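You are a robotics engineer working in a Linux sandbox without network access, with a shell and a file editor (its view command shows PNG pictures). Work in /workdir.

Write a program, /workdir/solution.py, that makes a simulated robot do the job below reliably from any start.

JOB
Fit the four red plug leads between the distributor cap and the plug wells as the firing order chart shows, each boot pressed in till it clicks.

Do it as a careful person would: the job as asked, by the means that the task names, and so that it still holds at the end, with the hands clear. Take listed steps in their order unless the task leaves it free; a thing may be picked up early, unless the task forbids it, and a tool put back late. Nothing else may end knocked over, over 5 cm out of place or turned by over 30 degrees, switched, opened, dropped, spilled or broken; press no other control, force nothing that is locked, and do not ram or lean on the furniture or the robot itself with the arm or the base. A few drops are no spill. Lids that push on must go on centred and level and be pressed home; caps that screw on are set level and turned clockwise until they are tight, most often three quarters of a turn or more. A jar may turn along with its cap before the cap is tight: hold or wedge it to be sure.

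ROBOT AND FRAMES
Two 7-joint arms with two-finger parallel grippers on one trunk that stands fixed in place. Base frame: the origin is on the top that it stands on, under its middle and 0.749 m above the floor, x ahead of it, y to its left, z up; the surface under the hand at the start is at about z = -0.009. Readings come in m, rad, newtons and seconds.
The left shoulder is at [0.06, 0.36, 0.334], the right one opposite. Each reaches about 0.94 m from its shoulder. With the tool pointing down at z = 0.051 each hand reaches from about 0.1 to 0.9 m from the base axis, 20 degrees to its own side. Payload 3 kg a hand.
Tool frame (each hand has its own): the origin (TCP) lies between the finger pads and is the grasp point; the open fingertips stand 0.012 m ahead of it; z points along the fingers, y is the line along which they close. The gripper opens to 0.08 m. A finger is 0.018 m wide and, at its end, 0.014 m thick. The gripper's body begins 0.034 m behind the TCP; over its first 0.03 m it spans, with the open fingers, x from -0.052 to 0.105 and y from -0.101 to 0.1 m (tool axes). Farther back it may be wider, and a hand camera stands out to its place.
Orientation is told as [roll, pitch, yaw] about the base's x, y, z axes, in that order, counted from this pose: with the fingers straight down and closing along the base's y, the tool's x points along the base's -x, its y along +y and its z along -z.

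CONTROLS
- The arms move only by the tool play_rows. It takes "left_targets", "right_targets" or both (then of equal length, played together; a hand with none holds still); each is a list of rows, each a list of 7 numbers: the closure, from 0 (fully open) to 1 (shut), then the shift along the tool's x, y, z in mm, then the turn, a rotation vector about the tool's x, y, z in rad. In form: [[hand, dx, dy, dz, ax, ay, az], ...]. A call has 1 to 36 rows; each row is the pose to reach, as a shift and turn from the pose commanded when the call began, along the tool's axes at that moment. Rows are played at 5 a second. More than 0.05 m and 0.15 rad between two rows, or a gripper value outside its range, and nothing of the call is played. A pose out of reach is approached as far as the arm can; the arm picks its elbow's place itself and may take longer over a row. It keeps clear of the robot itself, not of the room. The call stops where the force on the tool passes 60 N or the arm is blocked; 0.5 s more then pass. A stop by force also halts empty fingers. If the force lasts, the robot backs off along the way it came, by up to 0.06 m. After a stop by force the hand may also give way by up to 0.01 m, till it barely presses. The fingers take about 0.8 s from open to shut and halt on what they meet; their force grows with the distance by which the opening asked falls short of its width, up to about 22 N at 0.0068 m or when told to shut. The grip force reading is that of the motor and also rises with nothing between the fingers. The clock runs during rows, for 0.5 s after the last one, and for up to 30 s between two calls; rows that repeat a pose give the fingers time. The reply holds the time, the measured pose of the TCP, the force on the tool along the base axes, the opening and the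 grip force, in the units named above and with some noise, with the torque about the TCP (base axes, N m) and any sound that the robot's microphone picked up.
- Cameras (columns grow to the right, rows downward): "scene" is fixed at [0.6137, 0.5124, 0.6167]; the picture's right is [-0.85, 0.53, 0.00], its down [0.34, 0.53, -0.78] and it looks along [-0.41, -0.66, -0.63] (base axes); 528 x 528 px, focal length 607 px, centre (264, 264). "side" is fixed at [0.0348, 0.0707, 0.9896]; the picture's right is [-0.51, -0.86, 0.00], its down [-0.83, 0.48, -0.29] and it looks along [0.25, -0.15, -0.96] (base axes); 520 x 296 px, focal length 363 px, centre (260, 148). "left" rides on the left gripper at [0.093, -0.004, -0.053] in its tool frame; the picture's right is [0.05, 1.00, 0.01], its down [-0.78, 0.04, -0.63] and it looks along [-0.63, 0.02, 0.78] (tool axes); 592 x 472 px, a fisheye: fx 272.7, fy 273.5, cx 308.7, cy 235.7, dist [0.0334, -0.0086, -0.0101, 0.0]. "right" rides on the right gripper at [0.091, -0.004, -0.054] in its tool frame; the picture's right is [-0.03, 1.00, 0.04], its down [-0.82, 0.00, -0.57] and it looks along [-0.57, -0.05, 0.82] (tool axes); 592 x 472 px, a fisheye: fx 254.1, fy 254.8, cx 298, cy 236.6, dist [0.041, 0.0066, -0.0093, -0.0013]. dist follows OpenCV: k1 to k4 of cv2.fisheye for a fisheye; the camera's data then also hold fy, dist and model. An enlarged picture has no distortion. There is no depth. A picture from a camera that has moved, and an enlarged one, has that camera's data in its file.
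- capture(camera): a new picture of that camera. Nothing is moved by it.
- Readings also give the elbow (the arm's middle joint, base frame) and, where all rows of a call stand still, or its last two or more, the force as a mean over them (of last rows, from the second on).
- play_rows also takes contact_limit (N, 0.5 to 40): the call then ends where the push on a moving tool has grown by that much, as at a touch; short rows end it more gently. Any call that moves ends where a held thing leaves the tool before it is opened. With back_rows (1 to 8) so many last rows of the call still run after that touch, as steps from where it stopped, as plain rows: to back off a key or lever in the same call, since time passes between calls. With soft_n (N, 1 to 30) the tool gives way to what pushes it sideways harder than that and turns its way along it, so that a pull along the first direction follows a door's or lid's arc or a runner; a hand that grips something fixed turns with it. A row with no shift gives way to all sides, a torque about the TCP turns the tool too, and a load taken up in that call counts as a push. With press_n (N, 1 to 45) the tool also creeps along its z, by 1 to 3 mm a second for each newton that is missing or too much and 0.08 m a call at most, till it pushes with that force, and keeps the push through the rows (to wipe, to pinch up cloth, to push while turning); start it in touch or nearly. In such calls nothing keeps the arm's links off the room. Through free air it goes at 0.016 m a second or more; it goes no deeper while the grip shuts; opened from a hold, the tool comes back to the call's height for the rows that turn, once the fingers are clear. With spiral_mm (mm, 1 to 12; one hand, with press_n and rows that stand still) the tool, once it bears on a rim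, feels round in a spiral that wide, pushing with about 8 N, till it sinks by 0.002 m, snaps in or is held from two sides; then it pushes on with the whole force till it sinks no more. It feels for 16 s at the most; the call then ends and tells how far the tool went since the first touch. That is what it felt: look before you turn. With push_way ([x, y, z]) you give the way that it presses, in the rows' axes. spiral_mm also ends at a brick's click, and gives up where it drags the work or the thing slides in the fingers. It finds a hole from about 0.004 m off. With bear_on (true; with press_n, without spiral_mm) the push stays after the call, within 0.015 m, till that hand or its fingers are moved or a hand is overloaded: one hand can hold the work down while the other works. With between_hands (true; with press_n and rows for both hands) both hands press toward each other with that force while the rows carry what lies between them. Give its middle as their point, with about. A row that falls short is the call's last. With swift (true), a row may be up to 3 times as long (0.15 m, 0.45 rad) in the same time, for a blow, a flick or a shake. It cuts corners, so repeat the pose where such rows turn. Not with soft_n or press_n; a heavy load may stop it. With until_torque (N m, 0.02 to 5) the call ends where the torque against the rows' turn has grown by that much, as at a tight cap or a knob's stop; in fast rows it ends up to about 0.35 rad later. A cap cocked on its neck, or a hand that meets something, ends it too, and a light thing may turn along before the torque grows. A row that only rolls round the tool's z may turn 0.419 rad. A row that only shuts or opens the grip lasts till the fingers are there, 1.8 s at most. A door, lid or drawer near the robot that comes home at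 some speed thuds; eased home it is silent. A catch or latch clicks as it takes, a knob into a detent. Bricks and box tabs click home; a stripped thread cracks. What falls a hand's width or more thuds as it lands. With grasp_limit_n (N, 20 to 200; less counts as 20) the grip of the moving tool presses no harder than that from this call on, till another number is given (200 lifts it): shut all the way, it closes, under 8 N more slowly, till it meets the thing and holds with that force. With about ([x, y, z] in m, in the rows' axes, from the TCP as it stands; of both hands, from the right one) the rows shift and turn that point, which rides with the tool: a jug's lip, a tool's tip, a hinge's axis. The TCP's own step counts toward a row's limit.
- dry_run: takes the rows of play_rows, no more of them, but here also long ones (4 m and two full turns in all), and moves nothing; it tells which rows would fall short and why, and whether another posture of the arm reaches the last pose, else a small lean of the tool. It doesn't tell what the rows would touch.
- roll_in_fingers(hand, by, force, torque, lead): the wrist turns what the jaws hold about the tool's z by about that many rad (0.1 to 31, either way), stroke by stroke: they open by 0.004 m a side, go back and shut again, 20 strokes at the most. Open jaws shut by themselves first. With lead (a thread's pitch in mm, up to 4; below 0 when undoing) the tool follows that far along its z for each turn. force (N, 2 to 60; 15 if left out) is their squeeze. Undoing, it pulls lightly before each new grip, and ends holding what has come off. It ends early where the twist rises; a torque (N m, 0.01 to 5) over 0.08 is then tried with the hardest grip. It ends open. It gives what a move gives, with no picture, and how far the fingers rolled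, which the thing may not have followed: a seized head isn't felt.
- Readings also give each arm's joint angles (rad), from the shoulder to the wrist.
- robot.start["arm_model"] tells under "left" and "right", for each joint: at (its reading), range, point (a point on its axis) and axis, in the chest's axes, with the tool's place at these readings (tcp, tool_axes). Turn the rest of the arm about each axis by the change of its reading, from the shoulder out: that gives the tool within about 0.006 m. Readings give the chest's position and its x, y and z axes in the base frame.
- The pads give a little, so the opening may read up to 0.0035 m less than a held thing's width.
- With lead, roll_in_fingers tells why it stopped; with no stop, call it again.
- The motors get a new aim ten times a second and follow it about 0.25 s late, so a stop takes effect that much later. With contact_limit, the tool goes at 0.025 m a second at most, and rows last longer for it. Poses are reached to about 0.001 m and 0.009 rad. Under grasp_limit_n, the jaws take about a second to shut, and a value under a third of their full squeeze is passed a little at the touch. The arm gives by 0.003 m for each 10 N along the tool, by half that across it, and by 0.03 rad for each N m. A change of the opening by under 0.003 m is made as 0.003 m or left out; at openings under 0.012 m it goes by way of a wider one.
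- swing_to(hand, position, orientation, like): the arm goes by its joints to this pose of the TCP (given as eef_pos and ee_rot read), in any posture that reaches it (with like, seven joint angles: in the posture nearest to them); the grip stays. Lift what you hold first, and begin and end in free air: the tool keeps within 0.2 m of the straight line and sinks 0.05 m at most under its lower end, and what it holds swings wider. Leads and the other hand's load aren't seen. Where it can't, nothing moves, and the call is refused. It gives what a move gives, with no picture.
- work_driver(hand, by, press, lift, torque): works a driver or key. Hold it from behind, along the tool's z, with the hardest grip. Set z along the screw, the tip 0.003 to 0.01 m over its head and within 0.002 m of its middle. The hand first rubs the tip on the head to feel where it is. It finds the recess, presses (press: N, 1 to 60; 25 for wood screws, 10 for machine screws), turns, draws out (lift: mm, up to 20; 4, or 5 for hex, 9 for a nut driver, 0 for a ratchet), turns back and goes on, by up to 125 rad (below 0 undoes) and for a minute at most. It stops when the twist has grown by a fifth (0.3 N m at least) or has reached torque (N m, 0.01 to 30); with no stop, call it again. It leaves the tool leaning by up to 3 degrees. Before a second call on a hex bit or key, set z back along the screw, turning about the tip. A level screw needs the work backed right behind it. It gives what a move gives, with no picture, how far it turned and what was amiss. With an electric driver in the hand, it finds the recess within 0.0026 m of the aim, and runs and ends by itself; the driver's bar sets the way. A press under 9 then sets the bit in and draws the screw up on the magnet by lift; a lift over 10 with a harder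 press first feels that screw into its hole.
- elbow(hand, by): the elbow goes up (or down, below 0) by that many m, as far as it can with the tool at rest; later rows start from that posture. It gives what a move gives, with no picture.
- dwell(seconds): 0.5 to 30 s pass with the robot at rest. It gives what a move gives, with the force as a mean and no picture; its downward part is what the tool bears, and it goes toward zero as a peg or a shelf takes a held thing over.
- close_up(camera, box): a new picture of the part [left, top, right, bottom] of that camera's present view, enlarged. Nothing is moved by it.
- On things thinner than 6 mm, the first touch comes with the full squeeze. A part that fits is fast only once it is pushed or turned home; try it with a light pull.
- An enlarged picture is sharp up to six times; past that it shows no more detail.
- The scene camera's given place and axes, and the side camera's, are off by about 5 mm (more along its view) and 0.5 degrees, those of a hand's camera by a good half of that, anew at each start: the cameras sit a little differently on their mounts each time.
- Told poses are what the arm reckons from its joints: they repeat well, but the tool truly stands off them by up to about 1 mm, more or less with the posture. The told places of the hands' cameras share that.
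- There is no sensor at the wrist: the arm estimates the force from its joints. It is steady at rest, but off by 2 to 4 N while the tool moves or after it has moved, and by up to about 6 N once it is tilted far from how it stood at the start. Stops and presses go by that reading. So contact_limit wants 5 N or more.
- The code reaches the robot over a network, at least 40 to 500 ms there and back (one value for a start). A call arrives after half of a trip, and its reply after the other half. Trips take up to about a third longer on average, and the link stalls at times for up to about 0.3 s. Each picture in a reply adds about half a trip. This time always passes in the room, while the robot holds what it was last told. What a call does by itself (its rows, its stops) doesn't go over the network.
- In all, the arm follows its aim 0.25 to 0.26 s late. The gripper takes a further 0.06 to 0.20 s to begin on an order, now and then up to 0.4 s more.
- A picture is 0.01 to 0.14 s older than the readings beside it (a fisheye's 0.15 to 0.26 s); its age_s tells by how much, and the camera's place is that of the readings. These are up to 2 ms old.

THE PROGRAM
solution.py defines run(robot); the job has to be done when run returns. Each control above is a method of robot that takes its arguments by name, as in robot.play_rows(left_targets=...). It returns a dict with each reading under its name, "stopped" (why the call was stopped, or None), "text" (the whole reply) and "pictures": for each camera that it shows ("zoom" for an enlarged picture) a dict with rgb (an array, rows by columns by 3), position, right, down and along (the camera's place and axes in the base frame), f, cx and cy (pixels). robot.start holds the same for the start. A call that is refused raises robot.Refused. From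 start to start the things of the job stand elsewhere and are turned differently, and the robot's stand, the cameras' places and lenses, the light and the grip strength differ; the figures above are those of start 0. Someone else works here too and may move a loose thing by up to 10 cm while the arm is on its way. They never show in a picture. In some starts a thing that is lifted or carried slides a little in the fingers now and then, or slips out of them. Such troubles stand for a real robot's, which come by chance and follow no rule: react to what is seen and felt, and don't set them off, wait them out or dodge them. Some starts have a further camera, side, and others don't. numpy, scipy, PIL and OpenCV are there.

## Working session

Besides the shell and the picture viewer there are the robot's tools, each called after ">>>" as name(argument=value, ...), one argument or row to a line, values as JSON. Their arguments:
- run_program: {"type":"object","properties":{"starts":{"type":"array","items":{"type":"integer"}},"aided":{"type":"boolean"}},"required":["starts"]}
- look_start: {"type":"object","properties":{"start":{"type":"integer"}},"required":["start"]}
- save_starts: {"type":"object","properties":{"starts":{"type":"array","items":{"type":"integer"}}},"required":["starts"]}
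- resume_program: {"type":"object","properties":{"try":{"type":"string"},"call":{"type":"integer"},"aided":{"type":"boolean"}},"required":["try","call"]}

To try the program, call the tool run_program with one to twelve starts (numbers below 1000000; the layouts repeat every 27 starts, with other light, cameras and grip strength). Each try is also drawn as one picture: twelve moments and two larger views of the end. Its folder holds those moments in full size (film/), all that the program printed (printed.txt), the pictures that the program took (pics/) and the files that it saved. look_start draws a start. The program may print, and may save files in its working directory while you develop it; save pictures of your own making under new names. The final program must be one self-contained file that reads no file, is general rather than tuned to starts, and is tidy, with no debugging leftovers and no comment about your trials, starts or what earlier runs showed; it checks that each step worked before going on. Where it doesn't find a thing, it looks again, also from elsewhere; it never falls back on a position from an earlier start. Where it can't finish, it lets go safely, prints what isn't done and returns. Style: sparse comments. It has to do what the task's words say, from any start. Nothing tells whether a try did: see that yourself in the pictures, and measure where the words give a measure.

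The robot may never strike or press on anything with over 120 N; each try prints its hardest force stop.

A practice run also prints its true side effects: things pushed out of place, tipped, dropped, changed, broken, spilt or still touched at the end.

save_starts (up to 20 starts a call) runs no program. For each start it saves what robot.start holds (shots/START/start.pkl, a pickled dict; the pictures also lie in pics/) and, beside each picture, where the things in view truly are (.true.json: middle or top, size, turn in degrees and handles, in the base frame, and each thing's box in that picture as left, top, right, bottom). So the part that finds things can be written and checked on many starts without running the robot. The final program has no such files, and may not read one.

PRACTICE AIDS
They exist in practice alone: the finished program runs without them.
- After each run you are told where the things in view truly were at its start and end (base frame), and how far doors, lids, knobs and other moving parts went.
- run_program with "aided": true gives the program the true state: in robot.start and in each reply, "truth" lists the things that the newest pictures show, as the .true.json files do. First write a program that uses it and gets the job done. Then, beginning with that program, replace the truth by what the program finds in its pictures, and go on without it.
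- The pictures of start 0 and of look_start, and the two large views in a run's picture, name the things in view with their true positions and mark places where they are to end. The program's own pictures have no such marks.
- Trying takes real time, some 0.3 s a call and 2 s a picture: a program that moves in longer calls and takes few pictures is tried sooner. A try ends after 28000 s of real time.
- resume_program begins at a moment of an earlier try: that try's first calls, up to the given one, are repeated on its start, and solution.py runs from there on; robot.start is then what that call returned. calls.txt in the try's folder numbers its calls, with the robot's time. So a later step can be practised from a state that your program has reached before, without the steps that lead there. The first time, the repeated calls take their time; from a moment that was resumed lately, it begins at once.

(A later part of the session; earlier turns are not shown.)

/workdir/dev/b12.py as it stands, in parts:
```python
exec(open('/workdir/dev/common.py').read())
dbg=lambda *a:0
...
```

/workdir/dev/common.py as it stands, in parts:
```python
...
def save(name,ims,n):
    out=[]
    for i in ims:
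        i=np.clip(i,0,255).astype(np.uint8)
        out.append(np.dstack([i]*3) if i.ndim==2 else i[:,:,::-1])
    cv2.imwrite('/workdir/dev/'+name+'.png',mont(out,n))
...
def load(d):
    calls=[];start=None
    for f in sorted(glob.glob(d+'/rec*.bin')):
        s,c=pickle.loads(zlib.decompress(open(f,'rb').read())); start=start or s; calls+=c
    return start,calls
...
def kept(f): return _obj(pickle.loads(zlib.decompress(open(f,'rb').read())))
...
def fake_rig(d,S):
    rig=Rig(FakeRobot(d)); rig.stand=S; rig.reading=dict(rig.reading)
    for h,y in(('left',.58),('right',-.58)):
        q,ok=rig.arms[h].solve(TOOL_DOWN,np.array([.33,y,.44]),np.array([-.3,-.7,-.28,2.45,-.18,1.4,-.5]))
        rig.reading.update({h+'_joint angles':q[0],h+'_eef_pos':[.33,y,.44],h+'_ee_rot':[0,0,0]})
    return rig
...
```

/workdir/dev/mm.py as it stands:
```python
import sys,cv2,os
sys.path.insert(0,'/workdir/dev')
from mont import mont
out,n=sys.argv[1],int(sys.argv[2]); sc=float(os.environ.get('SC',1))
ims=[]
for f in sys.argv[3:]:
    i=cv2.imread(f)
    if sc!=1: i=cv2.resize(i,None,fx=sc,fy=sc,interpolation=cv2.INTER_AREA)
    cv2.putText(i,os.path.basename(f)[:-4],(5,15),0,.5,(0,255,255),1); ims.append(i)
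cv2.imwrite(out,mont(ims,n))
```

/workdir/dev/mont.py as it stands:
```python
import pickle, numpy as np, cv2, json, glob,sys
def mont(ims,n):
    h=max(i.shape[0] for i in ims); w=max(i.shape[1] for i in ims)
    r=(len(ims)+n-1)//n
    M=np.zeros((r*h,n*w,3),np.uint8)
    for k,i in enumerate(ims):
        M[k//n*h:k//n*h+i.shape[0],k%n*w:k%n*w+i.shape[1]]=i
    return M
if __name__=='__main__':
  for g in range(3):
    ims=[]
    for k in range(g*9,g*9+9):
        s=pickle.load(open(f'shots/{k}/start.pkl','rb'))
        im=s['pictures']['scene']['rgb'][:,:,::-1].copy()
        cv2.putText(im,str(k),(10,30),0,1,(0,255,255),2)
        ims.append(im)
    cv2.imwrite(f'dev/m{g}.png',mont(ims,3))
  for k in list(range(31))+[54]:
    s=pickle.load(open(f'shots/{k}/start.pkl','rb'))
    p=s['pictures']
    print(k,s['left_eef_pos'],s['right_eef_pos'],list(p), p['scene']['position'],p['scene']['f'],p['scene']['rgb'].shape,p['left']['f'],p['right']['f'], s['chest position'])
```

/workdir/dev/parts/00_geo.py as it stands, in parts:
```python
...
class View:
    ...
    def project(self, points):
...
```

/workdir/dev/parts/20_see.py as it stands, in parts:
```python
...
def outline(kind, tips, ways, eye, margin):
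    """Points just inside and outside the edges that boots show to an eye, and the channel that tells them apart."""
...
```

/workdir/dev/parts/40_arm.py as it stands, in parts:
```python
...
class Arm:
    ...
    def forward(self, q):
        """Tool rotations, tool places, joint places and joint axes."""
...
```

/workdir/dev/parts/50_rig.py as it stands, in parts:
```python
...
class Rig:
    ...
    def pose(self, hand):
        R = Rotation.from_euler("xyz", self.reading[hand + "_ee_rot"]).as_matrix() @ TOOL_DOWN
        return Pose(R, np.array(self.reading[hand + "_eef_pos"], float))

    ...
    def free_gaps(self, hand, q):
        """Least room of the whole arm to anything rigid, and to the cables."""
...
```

```bash
cd /workdir && for s in 0 9 21; do echo == $s; grep -E "^(SCAN|PLAN|PRE|WIDTH|HELD|PRESS|TROUBLE)" runs/010_start$s/dbg.txt | cut -c1-200; done
```

```text
== 0
SCAN 0 [('l', 0.73), ('l', 0.73), ('s', 0.73), ('s', 0.72), ('s', 0.69), ('s', 0.69), ('l', 0.68), ('l', 0.58)] [(None, None, 0.393, 0), (None, None, 0.391, 3), (None, None, 0.395, 0), (None, None, 0.
PLAN 5 short [-0.2316  0.3071  0.0081] [0.0898 0.9947 0.0502] l c2.6 g0.3 sl50 ro0 sk0 az-15
PRE 0.83771497 [-0.0008  0.      0.    ] [ 0.0088 -0.0002 -0.016 ]
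WIDTH 0.0139 0.01564894671941675
HELD 0.5041796 tip [0.0174 0.     0.0236] [0.0024 0.     0.0318] way [0.766  0.     0.6428] [0.3381 0.0359 0.9404]
HELD 0.5594355 tip [0.0024 0.     0.0318] [0.0046 0.0006 0.0309] way [0.3381 0.0359 0.9404] [0.3795 0.056  0.9235]
PRESS  [0.0111 0.0023 0.0004] [-0.0091  0.0048 -0.0047]
PRESS2  [-0.0098  0.0048 -0.0091]
TROUBLE the boot did not click
SCAN 1 [('s', 0.76), ('s', 0.73), ('l', 0.73), ('s', 0.72), ('l', 0.69), ('l', 0.68), ('l', 0.5), ('s', 0.34)] [(None, None, 0.393, 0), (None, None, 0.395, 0), (None, None, 0.394, 0)]
PLAN 5 short [-0.1854  0.2057  0.008 ] [0.1531 0.9858 0.0694] l c2.6 g0.5 sl50 ro0 sk0 az-15
PRE 0.83296895 [-0.0007  0.0001  0.    ] [ 0.0118 -0.0011 -0.0134]
WIDTH 0.0139 0.01564894671941675
HELD 0.5965289 tip [0.0173 0.     0.0238] [0.0159 0.0001 0.0255] way [0.766  0.     0.6428] [0.6822 0.0436 0.7298]
HELD 0.5070462 tip [0.0159 0.0001 0.0255] [ 0.0069 -0.      0.0315] way [0.6822 0.0436 0.7298] [0.5009 0.0349 0.8648]
PRESS  [ 0.0015 -0.0005 -0.0053] [-0.0038  0.0011  0.0038]
PRESS2  [-0.0054  0.0013 -0.0106]
TROUBLE the boot did not click
SCAN 2 [('s', 0.76), ('s', 0.75), ('s', 0.72), ('l', 0.71), ('l', 0.67), ('s', 0.66), ('l', 0.37)] [(None, None, 0.394, 0), (None, None, 0.393, 0)]
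PLAN 5 short [-0.0564  0.3141  0.0075] [0.5396 0.8388 0.0721] r c2.7 g0.4 sl64 ro0 sk0 az22
PRE 0.81121415 [-0.0005  0.0003  0.0001] [ 0.0016  0.0021 -0.0774]
WIDTH 0.0139 0.01564894671941675
HELD 0.62499857 tip [0.0222 0.     0.0196] [ 0.0262 -0.0004  0.0197] way [ 0.8988 -0.      0.4384] [ 0.8755 -0.0096  0.4831]
HELD 0.57176876 tip [ 0.0262 -0.0004  0.0197] [ 0.024  -0.0001  0.0212] way [ 0.8755 -0.0096  0.4831] [ 0.8251 -0.0084  0.5649]
PRESS heard: snap [ 0.0011  0.0002 -0.0022] [-0.0025 -0.0003  0.0003]
== 9
SCAN 0 [('l', 0.69), ('s', 0.69), ('s', 0.67), ('l', 0.63), ('s', 0.61), ('l', 0.59), ('s', 0.59), ('l', 0.52)] [(None, None, 0.393, 0), (None, None, 0.395, 0), (None, None, 0.393, 0), (None, None, 0.
PLAN 5 short [-0.0724  0.2954  0.0087] [-0.023   0.9928  0.1178] r c3.1 g0.4 sl50 ro0 sk0 az15
PRE 0.8216902 [ 0.0007 -0.      0.    ] [ 0.0198  0.0016 -0.0115]
WIDTH 0.015 0.016726782272679132
HELD 0.5972908 tip [0.0183 0.     0.0238] [0.0102 0.     0.0302] way [ 0.766  -0.      0.6428] [0.605  0.028  0.7958]
HELD 0.6152398 tip [0.0102 0.     0.0302] [ 0.0055 -0.0004  0.0322] way [0.605  0.028  0.7958] [0.4454 0.0255 0.8949]
PRESS  [ 0.0028  0.0012 -0.0045] [-0.0047 -0.0006  0.0028]
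PRESS2  [-0.005   0.0001  0.0026]
TROUBLE the boot did not click
SCAN 1 [('l', 0.69), ('l', 0.69), ('s', 0.63), ('l', 0.62), ('s', 0.59), ('s', 0.55), ('l', 0.52)] [(None, None, 0.393, 0), (None, None, 0.394, 0), (None, None, 0.394, 0)]
PLAN 5 short [-0.1368  0.1955  0.0065] [0.0799 0.9955 0.0517] r c4.8 g2.0 sl50 ro-1 sk-15 az15
PRE 0.79558027 [ 0.0015 -0.0005  0.    ] [ 0.0286 -0.0024 -0.0063]
WIDTH 0.0147 0.016726782272679132
HELD 0.5985146 tip [ 0.0168 -0.      0.0256] [ 0.0192 -0.0012  0.0263] way [0.766  0.     0.6428] [ 0.7362 -0.0368  0.6758]
HELD 0.44129 tip [ 0.0192 -0.0012  0.0263] [ 0.0096 -0.002   0.0329] way [ 0.7362 -0.0368  0.6758] [ 0.456  -0.0603  0.8879]
PRESS  [ 0.0037 -0.0024 -0.006 ] [-0.0053 -0.004   0.0035]
PRESS2  [-0.0056 -0.0029  0.0033]
TROUBLE the boot did not click
SCAN 2 [('l', 0.71), ('l', 0.64), ('s', 0.6), ('l', 0.58), ('s', 0.55), ('l', 0.55), ('s', 0.44)] [(None, None, 0.393, 0), (None, None, 0.393, 0), (None, None, 0.391, 0)]
PLAN 5 short [-0.1886  0.3187  0.0095] [0.0311 0.9964 0.0788] r c5.6 g2.1 sl57 ro-2 sk45 az23
PRE 0.7910018 [0.0018 0.001  0.    ] [-0.0103  0.0008 -0.0069]
WIDTH 0.0283 0.016726782272679132
TROUBLE the fingers did not close on the lead
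SCAN 3 [('l', 0.62), ('l', 0.61), ('l', 0.59), ('s', 0.54), ('l', 0.53), ('s', 0.49), ('s', 0.43)] [(None, None, 0.395, 0), (None, None, 0.395, 0), (None, None, 0.39, 0)]
PLAN 5 short [-0.1892  0.3198  0.0063] [0.0424 0.9889 0.1424] r c5.5 g2.6 sl57 ro0 sk45 az15
PRE 0.7582011 [ 0.0024 -0.0012  0.    ] [-0.0072  0.0018 -0.0108]
WIDTH 0.0304 0.016726782272679132
TROUBLE the fingers did not close on the lead
SCAN 4 [('l', 0.73), ('l', 0.69), ('l', 0.64), ('l', 0.61), ('s', 0.6), ('s', 0.57), ('s', 0.42)] [(None, None, 0.394, 0), (None, None, 0.394, 0), (None, None, 0.391, 0)]
PLAN 5 short [-0.1884  0.318   0.0091] [0.0191 0.9942 0.1063] r c4.9 g2.0 sl57 ro-4 sk30 az22
PRE 0.76095444 [0.0007 0.0003 0.    ] [-0.0043  0.0037 -0.042 ]
WIDTH 0.0147 0.016726782272679132
HELD 0.6218782 tip [ 0.02   -0.      0.0231] [0.0221 0.001  0.0308] way [ 0.8387 -0.      0.5446] [0.7177 0.0208 0.6961]
HELD 0.60481536 tip [0.0221 0.001  0.0308] [0.0084 0.0009 0.0379] way [0.7177 0.0208 0.6961] [0.344  0.0639 0.9368]
PRESS  [ 0.0012 -0.0006 -0.0049] [-0.0021 -0.0019  0.0042]
PRESS2  [-0.0019 -0.0005  0.0038]
TROUBLE the boot did not click
SCAN 5 [('l', 0.74), ('l', 0.69), ('s', 0.68), ('l', 0.67), ('l', 0.65), ('s', 0.62), ('s', 0.47), ('s', 0.31)] [(None, None, 0.39, 0), (None, None, 0.392, 0)]
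PLAN None short [-0.2377  0.2992  0.0124] [-0.0411  0.9974  0.0587] r c5.5 g3.5 sl94 ro0 sk-12 az-99
WIDTH 0.0059 0.007
SCAN 6 [('l', 0.75), ('l', 0.73), ('l', 0.72), ('s', 0.72), ('l', 0.65), ('s', 0.63), ('s', 0.47), ('s', 0.36)] [(None, None, 0.391, 0), (None, None, 0.394, 0), (None, None, 0.393, 4)]
PLAN 5 short [-0.1253  0.3912  0.0097] [0.0012 0.9892 0.1468] r c3.9 g0.2 sl64 ro0 sk0 az15
PRE 0.8017482 [0.0021 0.0001 0.    ] [ 0.0156  0.0009 -0.0073]
WIDTH 0.0147 0.016726782272679132
HELD 0.655498 tip [0.0238 0.     0.0182] [ 0.0186 -0.      0.0248] way [0.8988 0.     0.4384] [ 0.7812 -0.0029  0.6243]
HELD 0.564433 tip [ 0.0186 -0.      0.0248] [ 0.0163 -0.0003  0.0265] way [ 0.7812 -0.0029  0.6243] [0.7536 0.0184 0.6571]
PRESS  [ 0.0034  0.0029 -0.0094] [-0.0098 -0.0006  0.0035]
PRESS2  [-0.0096 -0.0006  0.0031]
TROUBLE the boot did not click
== 21
SCAN 0 [('l', 0.75), ('l', 0.74), ('s', 0.73), ('s', 0.72), ('s', 0.68), ('s', 0.67), ('l', 0.57), ('l', 0.54)] [(None, None, 0.394, 0), (None, None, 0.393, 0), (None, None, 0.394, 0), (None, None, 0.
PLAN 5 short [-0.0768  0.318   0.0098] [0.0831 0.9957 0.0421] l c2.6 g0.1 sl50 ro0 sk0 az-30
PRE 0.8442884 [0.0009 0.0004 0.    ] [ 0.0052 -0.     -0.0111]
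WIDTH 0.0148 0.017089326253188833
HELD 0.58714384 tip [ 0.0194 -0.      0.023 ] [ 0.0198 -0.      0.0236] way [ 0.766  -0.      0.6428] [0.7649 0.0039 0.6442]
HELD 0.56192875 tip [ 0.0198 -0.      0.0236] [0.0182 0.     0.0246] way [0.7649 0.0039 0.6442] [0.7488 0.0143 0.6626]
PRESS heard: snap [-0.0009 -0.0006 -0.002 ] [-0.0011  0.0001  0.002 ]
SCAN 1 [('s', 1.0), ('l', 0.74), ('l', 0.74), ('s', 0.72), ('s', 0.71), ('s', 0.67), ('l', 0.61), ('l', 0.56)] [(5, None, 0.395, 0), (None, None, 0.394, 0), (None, None, 0.393, 0), (None, None, 0.394,
PLAN 2 long [-0.0534 -0.1378  0.0466] [-0.4023 -0.4872 -0.7751] l c3.7 g1.4 sl64 ro-19 sk-15 az-15
TROUBLE no free way for the left arm
SCAN 2 [('s', 1.0), ('l', 0.75), ('l', 0.74), ('s', 0.74), ('s', 0.72), ('s', 0.68), ('l', 0.59), ('l', 0.57)] [(5, None, 0.396, 0), (None, None, 0.393, 0), (None, None, 0.393, 0), (None, None, 0.393,
PLAN 2 long [-0.0537 -0.1382  0.0452] [-0.415  -0.4895 -0.7669] l c4.1 g1.5 sl64 ro-20 sk-15 az-15
TROUBLE no free way for the left arm
SCAN 3 [('s', 1.0), ('l', 0.76), ('l', 0.74), ('s', 0.73), ('s', 0.72), ('s', 0.69), ('l', 0.59), ('l', 0.57)] [(5, None, 0.396, 0), (None, None, 0.394, 0), (None, None, 0.393, 0), (None, None, 0.394,
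PLAN 2 long [-0.0539 -0.1386  0.0445] [-0.3623 -0.4983 -0.7877] l c3.5 g1.2 sl64 ro-18 sk-15 az-15
PRE 0.6408697 [ 0.0029 -0.0003 -0.0008] [-0.1372  0.0093  0.0725]
WIDTH 0.0207 0.021909392632293377
HELD 0.5754588 tip [0.0454 0.     0.0269] [ 0.0413 -0.0025  0.038 ] way [0.8988 0.     0.4384] [ 0.7596 -0.0603  0.6476]
HELD 0.6789166 tip [ 0.0413 -0.0025  0.038 ] [ 0.0465 -0.0018  0.0198] way [ 0.7596 -0.0603  0.6476] [ 0.9334 -0.03    0.3577]
PRESS heard: snap [ 0.0001 -0.0003  0.    ] [-0.0001 -0.0003 -0.0002]
SCAN 4 [('s', 1.0), ('l', 1.0), ('l', 0.75), ('l', 0.74), ('s', 0.73), ('s', 0.71), ('s', 0.69), ('l', 0.55)] [(5, 2, 0.397, 0), (None, None, 0.393, 0), (None, None, 0.392, 0), (None, None, 0.395, 0)]
PLAN 6 short [-0.1855  0.2585  0.0083] [0.0825 0.9933 0.0809] r c4.0 g1.4 sl50 ro2 sk30 az38
PRE 0.784488 [ 0.0009 -0.0009  0.    ] [ 0.0095 -0.0004 -0.0056]
WIDTH 0.0148 0.017089326253188833
HELD 0.5303674 tip [0.0174 0.     0.0254] [0.024  0.0001 0.0287] way [0.766  0.     0.6428] [ 0.6772 -0.0653  0.7329]
HELD 0.4362795 tip [0.024  0.0001 0.0287] [ 0.0285 -0.0019  0.0236] way [ 0.6772 -0.0653  0.7329] [ 0.6197 -0.1441  0.7715]
PRESS  [-0.0068 -0.0026  0.0125] [ 0.0128  0.0035 -0.0058]
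PRESS2  [ 0.0174  0.002  -0.0291]
TROUBLE the boot did not click
```

```bash
cd /workdir && cat > dev/c1.py <<'E'
exec(open('/workdir/dev/common.py').read())
ims=[]
for d in sys.argv[1:]:
    for f in sorted(glob.glob(d+'/held*.bin')+glob.glob(d+'/fail*.bin'),key=lambda f:f[-7:]):
        o=kept(f)
        if 'held' in f:
            v,h,s,p=o
            im=np.ascontiguousarray(255*(np.clip(v.rgb,0,255)/255)**.7)
            pts,ch=outline(s.kind,s.tip[None],s.way[None],v.pose.p,0)
            for (x,y),k in zip(v.project(pts[0,0]),ch): cv2.circle(im,(int(round(x)),int(round(y))),3,[(0,255,0),(0,0,255),(255,255,255)][k],-1)
        else: im=np.ascontiguousarray(255*(np.clip(o.rgb,0,255)/255)**.7)
        cv2.putText(im,f[-11:-4],(5,30),0,1,(255,255,0),2)
        ims.append(cv2.resize(im,(330,330),interpolation=cv2.INTER_AREA))
save('v',ims[:12],3 if len(ims)<=9 else 4)
E
python3 dev/c1.py runs/010_start0
```

```text
(no output)
```

View /workdir/dev/v.png

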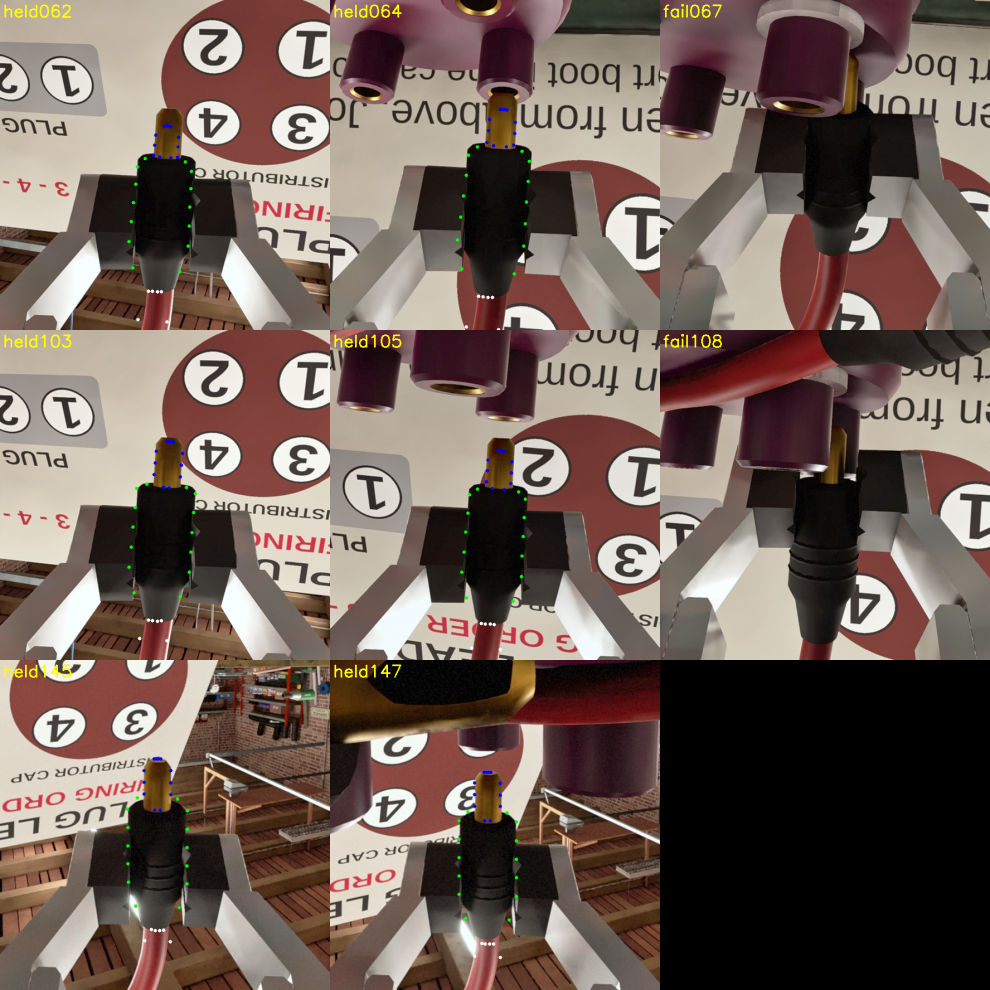

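View /workdir/runs/010_start0/film.png

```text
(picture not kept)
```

```bash
cd /workdir && for s in 0 21 9; do echo == $s; grep -B9 -m1 Traceback runs/010_start$s/dbg.txt | cut -c1-330; done; cat dev/parts/40_arm.py dev/parts/45_room.py
```

```text
== 0
#146 play_rows right 278.9 [0.4407, -0.0166, 0.1086] F [-0.8, 0.0, -1.0] w 0.0139 q [ 1.3   0.32 -0.43  2.48 -2.33  0.7  -3.33]  stops so far: 2, the hardest at 62 N
#147 close_up right [217, 193, 415, 391]
HELD 0.57176876 tip [ 0.0262 -0.0004  0.0197] [ 0.024  -0.0001  0.0212] way [ 0.8755 -0.0096  0.4831] [ 0.8251 -0.0084  0.5649]
#148 play_rows right 281.2 [0.4403, -0.0161, 0.1046] F [-0.7, -0.6, -0.7] w 0.0139 q [ 1.27  0.32 -0.44  2.44 -2.32  0.58 -3.37]  stops so far: 2, the hardest at 62 N
#149 play_rows right 288.0 [0.4384, -0.0166, 0.0889] F [-0.4, -1.2, 0.3] w 0.0139 q [ 1.29  0.38 -0.41  2.46 -2.32  0.71 -3.31]  the right tool went since the first touch: [-0.0025, -0.0002, -0.009] heard: snap stops so far: 2, the hardest at 62 N stopped in row 11 (right hand): it sank and bears again, or is held from two sides
PRESS heard: snap [ 0.0011  0.0002 -0.0022] [-0.0025 -0.0003  0.0003]
#150 play_rows right 289.5 [0.4383, -0.0166, 0.089] F [-0.4, -0.6, 0.6] w 0.0228 q [ 1.29  0.38 -0.41  2.46 -2.32  0.7  -3.31]  stops so far: 2, the hardest at 62 N
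#151 play_rows right 291.4 [0.4047, -0.0244, 0.1082] F [0.6, -0.8, -2.6] w 0.0228 q [ 1.34  0.26 -0.4   2.57 -2.26  0.74 -3.37]  stops so far: 2, the hardest at 62 N
#152 swing_to right 294.2 [0.4562, -0.1134, 0.2122] F [-1.2, 1.0, -1.2] w 0.0295 q [ 1.21 -0.06 -0.42  2.62 -1.62  0.92 -2.52] dq 2.80 stops so far: 3, the hardest at 62 N stopped (right hand): the force on the tool passed its limit at 60 N (the readings are from after the stop); the commanded pose is now the measured one
Traceback (most recent call last):
== 21
#192 play_rows right 341.8 [0.4908, 0.2495, 0.099] F [3.5, 1.8, 0.2] w 0.0148 q [ 0.19  1.11  0.98  1.66 -1.95  0.81  1.8 ]  the right tool went since the first touch: [0.0122, 0.0035, -0.009]
PRESS  [-0.0068 -0.0026  0.0125] [ 0.0128  0.0035 -0.0058]
#193 play_rows right 344.1 [0.4954, 0.248, 0.0757] F [6.6, -14.9, 42.4] w 0.0148 q [ 0.2   1.14  0.94  1.64 -2.02  0.78  1.86] 
PRESS2  [ 0.0174  0.002  -0.0291]
#194 close_up right [190, 250, 412, 472]
TROUBLE the boot did not click
#195 play_rows right 346.6 [0.4961, 0.2478, 0.0759] F [1.7, -2.8, 2.3] w 0.0238 q [ 0.2   1.14  0.94  1.64 -2.02  0.77  1.87] 
#196 play_rows right 348.2 [0.4906, 0.2421, 0.0779] F [1.7, 4.6, -1.0] w 0.0239 q [ 0.21  1.11  0.93  1.67 -2.    0.81  1.91]  stops so far: 1, the hardest at 72 N stopped in row 5 (right hand): the force on the tool passed its limit at 72 N (the readings are from after the stop); the commanded pose is now the measured one
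#197 swing_to right 349.9 [0.4936, 0.2341, 0.0823] F [0.2, -0.6, 0.6] w 0.0293 q [ 0.24  1.06  0.89  1.68 -1.91  0.85  1.82] dq 1.35 stops so far: 2, the hardest at 74 N stopped (right hand): the force on the tool passed its limit at 74 N (the readings are from after the stop); the commanded pose is now the measured one
Traceback (most recent call last):
== 9
#281 play_rows right 432.7 [0.4216, 0.1517, 0.0933] F [-6.6, -7.8, 42.2] w 0.0147 q [ 1.85  0.84 -0.94  1.98 -1.88  0.07 -3.45] 
PRESS2  [-0.0096 -0.0006  0.0031]
#282 close_up right [174, 219, 368, 412]
TROUBLE the boot did not click
#283 play_rows right 435.1 [0.4212, 0.1521, 0.0944] F [-1.0, 0.0, 3.3] w 0.0234 q [ 1.84  0.83 -0.93  1.98 -1.9   0.08 -3.43] 
#284 play_rows right 436.7 [0.3932, 0.142, 0.1021] F [1.6, 1.1, 1.3] w 0.0238 q [ 1.94  0.79 -0.99  2.07 -1.82  0.07 -3.52] 
#285 swing_to REFUSED it found no way there; nothing moved
#286 swing_to REFUSED it found no way there; nothing moved
#287 swing_to REFUSED it found no way there; nothing moved
Traceback (most recent call last):


# ---------------------------------------------------------------- arm model

def finger_spheres(opening):
    pad = spheres(grid([-0.005, 0.005], [0.004, 0.0105], [-0.003, 0.008]), 0.0045)
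    shank = spheres([[0, 0.014, -0.014], [0, 0.017, -0.027]], 0.01)
    one = np.vstack([pad, shank]) + [0, opening / 2, 0, 0]
    return np.vstack([one, one * [1, -1, 1, 1]])


def hand_spheres(lens):
    """The gripper's body, its camera and the flange, in tool axes."""
    camera = lens + [-0.003, 0, -0.017]
    return np.vstack([
        spheres(grid([-0.009, 0.009], np.linspace(-0.091, 0.091, 13), [-0.046]), 0.012),
        spheres(grid([0], np.linspace(-0.082, 0.082, 7), [-0.068, -0.092]), 0.024),
        spheres(grid([-0.043], [-0.008, 0.008], [-0.054, -0.073]), 0.011),
        spheres(camera, 0.022),
        spheres(np.linspace(camera, [0.028, 0, -0.093], 4)[1:], 0.012),
        spheres([[0, 0.068, -0.13], [0, -0.068, -0.13]], 0.028),
        spheres(grid([0], [0], [-0.135, -0.175, -0.215, -0.255]), 0.05)])


class Arm:
    """Kinematics of one arm, for many postures at once."""

    def __init__(self, model, chest):
        self.at = np.array(model["at"])
        self.low, self.high = np.array(model["range"]).T
        self.points = chest.world(np.array(model["point"]))
        self.axes = unit(np.array(model["axis"]) @ chest.R.T)
        self.tool = chest.then(Pose(turn(turn_of(np.array(model["tool_axes"]).T)), np.array(model["tcp"])))
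        self.skews = [np.cross(np.eye(3), axis) for axis in self.axes]
        self.inward = -np.sign(self.points[0, 1])

    def forward(self, q):
        """Tool rotations, tool places, joint places and joint axes."""
        change = np.atleast_2d(q) - self.at
        R, t = np.tile(np.eye(3), (len(change), 1, 1)), np.zeros((len(change), 3))
        points, axes = [], []
        for point, axis, K, a in zip(self.points, self.axes, self.skews, change.T[:, :, None, None]):
            points.append(R @ point + t)
            axes.append(R @ axis)
            R = R @ (np.eye(3) + np.sin(a) * K + (1 - np.cos(a)) * (K @ K))
            t = points[-1] - R @ point
        return R @ self.tool.R, R @ self.tool.p + t, np.stack(points, 1), np.stack(axes, 1)

    def pose(self, q):
        R, p, _, _ = self.forward(q)
        return Pose(R[0], p[0])

    def solve(self, goal_R, goal_p, seeds, rounds=30):
        """Postures near the seeds that reach the goals, and which of them do."""
        q = np.clip(np.atleast_2d(seeds), self.low + 0.06, self.high - 0.06)
        goal_R, goal_p = np.broadcast_to(goal_R, (len(q), 3, 3)), np.broadcast_to(goal_p, (len(q), 3))
        done = np.zeros(len(q), bool)
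        for _ in range(rounds):
            todo = np.flatnonzero(~done)
            if not len(todo):
                break
            R, p, points, axes = self.forward(q[todo])
            twist = turn_of(goal_R[todo] @ R.transpose(0, 2, 1))
            error = np.hstack([goal_p[todo] - p, 0.3 * twist])
            done[todo] = norm(error) < 3e-4
            Jt = np.concatenate([np.cross(axes, p[:, None] - points), 0.3 * axes], axis=2)
            step = (Jt @ np.linalg.solve(Jt.transpose(0, 2, 1) @ Jt + 2e-4 * np.eye(6), error[..., None]))[..., 0]
            step /= np.maximum(1, np.abs(step).max(axis=1) / 0.4)[:, None]
            q[todo] = np.clip(q[todo] + step, self.low + 0.06, self.high - 0.06)
        return q, done

    def strain(self, q):
        """How awkward postures are: near the joints' ends, or twisted."""
        room = np.minimum(q - self.low, self.high - q)
        twist = 0.15 * q[..., 2] ** 2 + 0.04 * q[..., 4] ** 2 + 0.05 * q[..., 0] ** 2
        return twist + np.sum(np.maximum(0, 1 - room / 0.3) ** 2, axis=-1) * 2

    def body(self, q, hand):
        """Centres and radii of spheres that cover the hand, then the wrist, then the rest of the arm."""
        R, p, points, axes = self.forward(q)
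        shoulder, upper, elbow, wrist = (points[:, j] for j in (1, 2, 3, 5))
        forearm = axes[:, 4] * np.sign(np.sum(axes[:, 4] * (wrist - elbow), axis=1))[:, None]
        side = self.inward * axes[:, 5]
        links = [(wrist, 0.058), (wrist + 0.075 * side, 0.056), ((wrist + p - 0.21 * R[:, :, 2]) / 2, 0.055),
                 (wrist + 0.085 * side - 0.07 * forearm, 0.045), (wrist + 0.07 * side - 0.13 * forearm, 0.045),
                 (wrist + 0.03 * side - 0.2 * forearm, 0.06), (wrist - 0.27 * forearm, 0.062),
                 (wrist - 0.33 * forearm, 0.062), (elbow + 0.05 * axes[:, 3], 0.068),
                 (elbow - 0.05 * axes[:, 3], 0.068), (0.3 * shoulder + 0.7 * upper, 0.065)]
        centres = np.concatenate([p[:, None] + hand[:, :3] @ R.transpose(0, 2, 1),
                                  np.stack([c for c, _ in links], axis=1)], axis=1)
        return centres, np.concatenate([hand[:, 3], [r for _, r in links]])


# ---------------------------------------------------------------- obstacles

def box_distance(points, low, high):
    d = np.maximum(np.array(low) - points, points - np.array(high))
    return norm(np.maximum(d, 0)) + np.minimum(d.max(axis=-1), 0)


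def post_distance(points, centre, radius, top):
    d = np.stack([norm(points[..., :2] - centre) - radius, points[..., 2] - top], axis=-1)
    return norm(np.maximum(d, 0)) + np.minimum(d.max(axis=-1), 0)


def robot_distance(points, shoulders):
    """Distance to the trunk and to the arms' columns."""
    d = [box_distance(points, [-0.125, -0.04, -1], [0.083, 0.04, 0.116]),
         post_distance(points, [0, 0], 0.058, 0.07), post_distance(points, [0, 0], 0.035, 2)]
    for shoulder in shoulders:
        x, y, z = shoulder
        d += [post_distance(points, [x, y], 0.075, z), norm(points - shoulder) - 0.125,
              box_distance(points, [x - 0.16, y - 0.097, -1], [x + 0.078, y + 0.097, 0.06])]
    return np.min(d, axis=0)


def stand_distance(points, stand):
    p = stand.pose.local(points) / stand.scale
    cap = TOWERS[:, :2].mean(axis=0)
    d = [box_distance(p, [-0.057, -0.19, -1], [0.057, 0.19, 0.005]),
         box_distance(p, [-0.034, -0.175, -1], [0.034, 0.027, 0.0615]),
         box_distance(p, [-0.017, 0.1, -1], [0.017, 0.177, 0.043]),
         post_distance(p, cap, 0.048, 0.045), post_distance(p, cap, 0.044, 0.061)]
    d += [post_distance(p, tower[:2], 0.008, 0.0785) for tower in TOWERS]
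    return np.min(d, axis=0) * stand.scale


def backdrop_distance(points, stand):
    """Distance to the chart behind the stand and to the things on the bench beyond its far end."""
    p = stand.pose.local(points)
    return np.minimum(np.maximum(0.93 * (0.075 * stand.scale - p[..., 0]) + 0.36 * p[..., 2], p[..., 2] - 0.3),
                      np.maximum(p[..., 1] + 0.19 * stand.scale + 0.16, p[..., 2] - 0.16))
```

```bash
cd /workdir && ls runs/010_start0/film runs/010_start0/pics | tail -32 | tr '\n' ' '; cat > dev/c2.py <<'E'
exec(open('/workdir/dev/common.py').read())
d='runs/010_start0'
st,calls=load(d)
print(calls[151][0],calls[151][1]); print(calls[151][2]['text'])
o=kept(d+'/scan02.bin'); rig=fake_rig(d,o['stand'])
a=np.array(calls[150][2]['right_joint angles']); b=np.array(calls[151][1]['like']); c=np.array(calls[151][2]['right_joint angles'])
print((c-a)/(b-a))
q=np.linspace(a,b,21)
print(rig.arms['right'].forward(q)[1][:10]); print(rig.free_gaps('right',q)[:10].T)
E
python3 dev/c2.py
```

```text
133_zoom.json 133_zoom.png 138_zoom.json 138_zoom.png 139_left.json 139_left.png 142_zoom.json 142_zoom.png 143_left.json 143_left.png 145_zoom.json 145_zoom.png 146_left.json 146_left.png 148_zoom.json 148_zoom.png 149_right.json 149_right.png 152_zoom.json 152_zoom.png 153_right.json 153_right.png 155_zoom.json 155_zoom.png 156_right.json 156_right.png 163_zoom.json 163_zoom.png 173_zoom.json 173_zoom.png 176_zoom.json 176_zoom.png swing_to {'hand': 'right', 'position': [0.2844835589854439, -0.25155379199651257, 0.3957292470813447], 'orientation': [0.08369065883445506, 0.08178038555315759, 0.03386926192784266], 'like': [0.3049405782193851, -0.9978743275908007, 0.04310983096847912, 2.698795169664203, 0.1405466683981449, 1.495155644358731, 0.28251502834295633]}
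time_s: 294.2
left_eef_pos: [0.3299, 0.5796, 0.4404]
left_ee_rot: [-0.002, 0.002, 0.004]
left_ft_force: [-0.4, 2.3, 0.0]
left_torque: [-0.33, -0.09, -0.2]
left_width: 0.0233
left_gripper_force: 0.1
left_joint angles: [-0.311, -0.703, -0.279, 2.412, -0.182, 1.419, -0.496]
left_elbow: [-0.0842, 0.337, 0.6259]
right_eef_pos: [0.4562, -0.1134, 0.2122]
right_ee_rot: [1.019, -0.23, -1.778]
right_ft_force: [-1.2, 1.0, -1.2]
right_torque: [-0.18, -0.48, -0.04]
right_width: 0.0295
right_gripper_force: 0.0
right_joint angles: [1.21, -0.059, -0.421, 2.621, -1.618, 0.916, -2.522]
right_elbow: [0.1111, -0.319, 0.6539]
chest position: [-0.0, -0.0002, 0.3338]
chest axes: [[1.0, -0.0004, 0.0], [0.0004, 1.0, -0.0001], [0.0, 0.0001, 1.0]]
stops so far: 3, the hardest at 62 N
stopped (right hand): the force on the tool passed its limit at 60 N (the readings are from after the stop); the commanded pose is now the measured one
[ 0.1214  0.2548 -0.0403  0.4142  0.2665  0.228   0.2322]
[[ 0.4043 -0.0237  0.1078]
 [ 0.4217 -0.034   0.1329]
 [ 0.4374 -0.0483  0.1575]
 [ 0.4508 -0.066   0.1812]
 [ 0.4612 -0.0865  0.2035]
 [ 0.4683 -0.1089  0.2243]
 [ 0.4718 -0.1324  0.2433]
 [ 0.4718 -0.1562  0.2605]
 [ 0.4681 -0.1795  0.2759]
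 [ 0.4612 -0.2014  0.2897]]
[[0.0227 0.0262 0.0262 0.0262 0.0262 0.0262 0.0262 0.0262 0.0262 0.0262]
 [0.062  0.062  0.062  0.062  0.062  0.062  0.062  0.062  0.062  0.062 ]]
```

```bash
cd /workdir && ls runs/010_start0/film; cat runs/010_start0/printed.txt | tail -40 | cut -c1-250; SC=1 python3 dev/mm.py dev/v.png 2 $(ls runs/010_start0/film/*.png | tail -3)
```

```text
00_0s.png
01_18s.png
02_38s.png
03_52s.png
04_70s.png
05_101s.png
06_126s.png
07_151s.png
08_197s.png
09_221s.png
10_265s.png
11_294s.png
the boot did not click
the boot did not click
CRASH ^^^
  File "solution.py", line 989, in swing
    raise Trouble("a move was stopped: %s" % reply["stopped"])
<run_path>.Trouble: a move was stopped: stopped (right hand): the force on the tool passed its limit at 60 N (the readings are from after the stop); the commanded pose is now the measured one
```

View /workdir/dev/v.png

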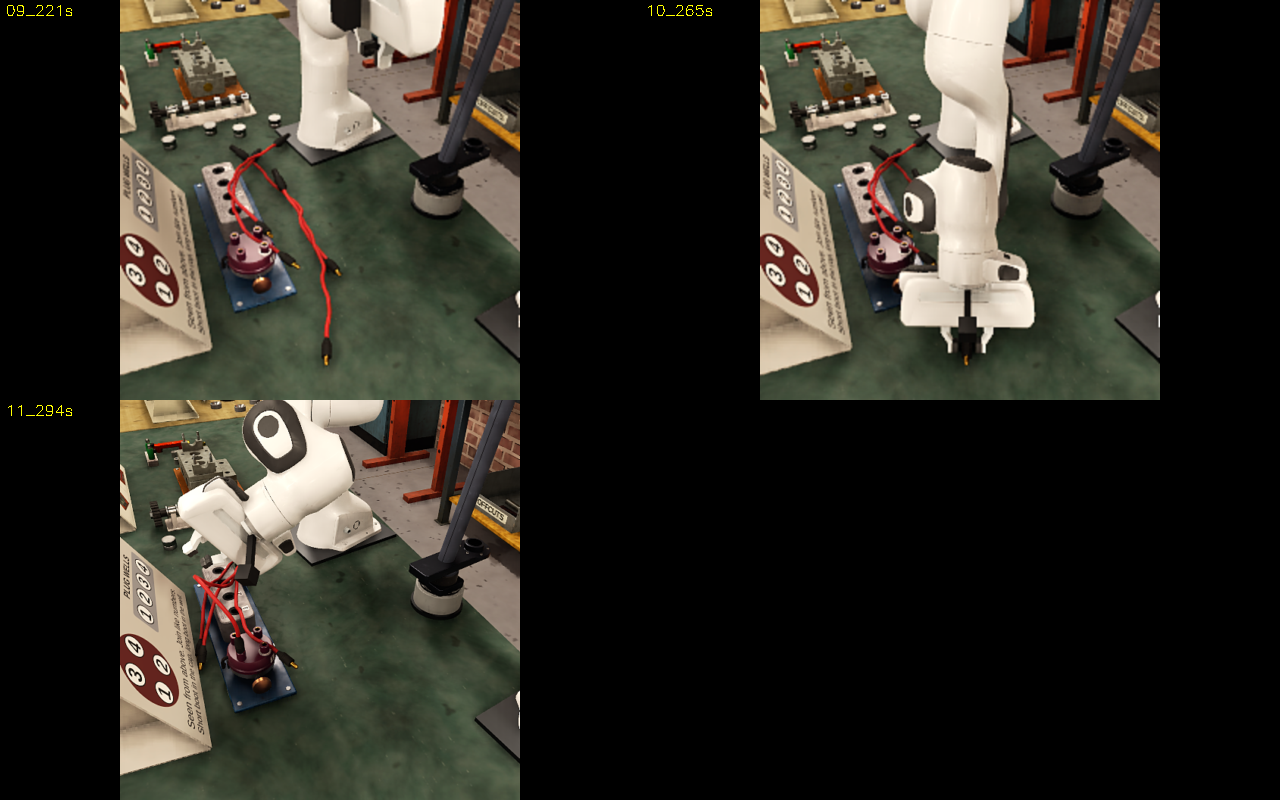

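```bash
cd /workdir && ls runs/010_start21/*.bin runs/010_start9/held* | tr '\n' ' '; cat > dev/c3.py <<'E'
exec(open('/workdir/dev/common.py').read())
ims=[]
for f in sys.argv[1:]:
    v,h,s,p=kept(f); print(f,v.f,v.pose.p,h.kind.radius)
    ims.append(255*(np.clip(v.rgb,0,255)/255)**.5)
save('v',ims,2)
E
python3 dev/c3.py $(ls runs/010_start21/held*.bin | head -4); cat dev/parts/00_geo.py | sed -n 1,159p
```

```text
runs/010_start21/fail193.bin runs/010_start21/held061.bin runs/010_start21/held063.bin runs/010_start21/held147.bin runs/010_start21/held149.bin runs/010_start21/held188.bin runs/010_start21/held190.bin runs/010_start21/pre052.bin runs/010_start21/pre138.bin runs/010_start21/pre179.bin runs/010_start21/rec00.bin runs/010_start21/rec01.bin runs/010_start21/rec02.bin runs/010_start21/rec03.bin runs/010_start21/rec04.bin runs/010_start21/scan00.bin runs/010_start21/scan01.bin runs/010_start21/scan02.bin runs/010_start21/scan03.bin runs/010_start21/scan04.bin runs/010_start9/held061.bin runs/010_start9/held063.bin runs/010_start9/held103.bin runs/010_start9/held105.bin runs/010_start9/held202.bin runs/010_start9/held204.bin runs/010_start9/held276.bin runs/010_start9/held278.bin runs/010_start21/held061.bin [571.5 571.5] [ 0.0807 -0.0033 -0.0431] 0.008544663126594416
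runs/010_start21/held063.bin [573.9 573.9] [ 0.0806 -0.0035 -0.0432] 0.008544663126594416
runs/010_start21/held147.bin [529.9 529.9] [ 0.0809 -0.0034 -0.0432] 0.010954696316146689
runs/010_start21/held149.bin [575.2 575.2] [ 0.0807 -0.0034 -0.0432] 0.010954696316146689
"""Fit four plug leads between the distributor cap and the plug wells, as the chart shows."""
import itertools
from dataclasses import dataclass, field

import cv2
import numpy as np
from scipy import ndimage
from scipy.optimize import least_squares, linear_sum_assignment
from scipy.spatial import cKDTree
from scipy.spatial.transform import Rotation

HANDS = ("left", "right")
UP = np.array([0.0, 0.0, 1.0])
TOOL_DOWN = np.diag([-1.0, 1.0, -1.0])


class Trouble(Exception):
    """A step did not work out."""


def other_hand(hand):
    return HANDS[hand == "left"]


# ---------------------------------------------------------------- geometry

def norm(v):
    return np.sqrt(np.einsum("...i,...i", v, v))


def unit(v):
    v = np.asarray(v, float)
    return v / np.maximum(norm(v), 1e-12)[..., None]


def turn(vector):
    return Rotation.from_rotvec(vector).as_matrix()


def turn_of(matrix):
    return Rotation.from_matrix(matrix).as_rotvec()


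def across(v, axis):
    return v - np.sum(v * axis, axis=-1)[..., None] * axis


def frame(z, x):
    z = unit(z)
    x = unit(across(np.asarray(x, float), z))
    return np.stack([x, np.cross(z, x), z], axis=-1)


def grid(*axes):
    return np.stack(np.meshgrid(*axes, indexing="ij"), axis=-1)


@dataclass
class Pose:
    R: np.ndarray
    p: np.ndarray

    def world(self, points):
        return points @ self.R.T + self.p

    def local(self, points):
        return (points - self.p) @ self.R

    def shifted(self, by):
        return Pose(self.R, self.p + by)

    def then(self, other):
        return Pose(self.R @ other.R, self.world(other.p))

    def inverse(self):
        return Pose(self.R.T, -self.p @ self.R)

    def line_to(self, goal, step, angle):
        spin = turn_of(self.R.T @ goal.R)
        n = max(1, int(np.ceil(max(norm(goal.p - self.p) / step, norm(spin) / angle))))
        return [Pose(self.R @ turn(spin * k / n), self.p + (goal.p - self.p) * k / n) for k in range(1, n + 1)]


class View:
    """A picture with its camera model; `pose` has the axes right, down and along."""

    def __init__(self, data, camera):
        self.rgb = np.array(data["rgb"], np.float32)
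        self.camera = camera
        self.robot, self.maps, self.ridges, self.soft = np.zeros((0, 4)), None, None, {}
        self.f = np.array([data["f"], data.get("fy", data["f"])], float)
        self.c = np.array([data["cx"], data["cy"]], float) - 0.5
        self.dist = np.asarray(data["dist"], float) if data.get("model") == "fisheye" else None
        axes = np.column_stack([data["right"], data["down"], data["along"]])
        self.pose = Pose(turn(turn_of(axes)), np.asarray(data["position"], float))

    def stretch(self, angle):
        return 1 + sum(k * angle ** (2 * i + 2) for i, k in enumerate(self.dist) if k)

    def project(self, points):
        q = self.pose.local(np.asarray(points, float))
        if self.dist is None:
            scale = 1 / np.maximum(q[..., 2], 1e-4)
        else:
            radius = np.maximum(norm(q[..., :2]), 1e-9)
            angle = np.arctan2(radius, q[..., 2])
            scale = angle * self.stretch(np.minimum(angle, 1.3)) / radius
        return self.c + self.f * q[..., :2] * scale[..., None]

    def rays(self, pixels):
        xy = (np.asarray(pixels, float) - self.c) / self.f
        if self.dist is not None:
            angle = radius = np.maximum(norm(xy), 1e-9)
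            for _ in range(8):
                angle = radius / self.stretch(np.minimum(angle, 1.3))
            xy = xy * (np.tan(np.minimum(angle, 1.5)) / radius)[..., None]
        return unit(np.concatenate([xy, np.ones_like(xy[..., :1])], axis=-1)) @ self.pose.R.T

    def on_plane(self, pixels, point, normal=UP):
        rays = self.rays(pixels)
        return self.pose.p + rays * (((point - self.pose.p) @ normal) / (rays @ normal))[..., None]

    def shows(self, pixels, border=2):
        size = np.array(self.rgb.shape[1::-1])
        inside = (pixels > border) & (pixels < size - 1 - border)
        inside = inside[..., 0] & inside[..., 1]
        if self.dist is not None:
            inside &= norm((pixels - self.c) / self.f) < 1.05
        return inside

    def colours(self, points):
        return sample(self.rgb, self.project(points))


def sample(image, pixels):
    """Bilinear values at any array of pixels; zero outside the picture."""
    flat = np.clip(pixels.reshape(-1, 2), -9, 9000).astype(np.float32)
    rows = np.pad(flat, ((0, -len(flat) % 1024), (0, 0))).reshape(-1, 1024, 2)
    values = cv2.remap(image, rows, None, cv2.INTER_LINEAR)
    return values.reshape((-1,) + image.shape[2:])[:len(flat)].reshape(pixels.shape[:-1] + image.shape[2:])


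def blur(image, sigma):
    return cv2.GaussianBlur(np.asarray(image, np.float32), (0, 0), sigma)


def ramp(value, low, high):
    return np.clip((value - low) / (high - low), 0, 1)


def spheres(points, radius):
    points = np.asarray(points, float).reshape(-1, 3)
    return np.column_stack([points, np.full(len(points), radius)])


def sphere_gap(points, balls, far=0.13):
    """Distance from points to the nearest of some spheres, up to `far`."""
    distance, index = cKDTree(balls[:, :3]).query(points, k=3, distance_upper_bound=far)
    return np.minimum(distance - np.append(balls[:, 3], 0)[index], far).min(axis=-1)
```

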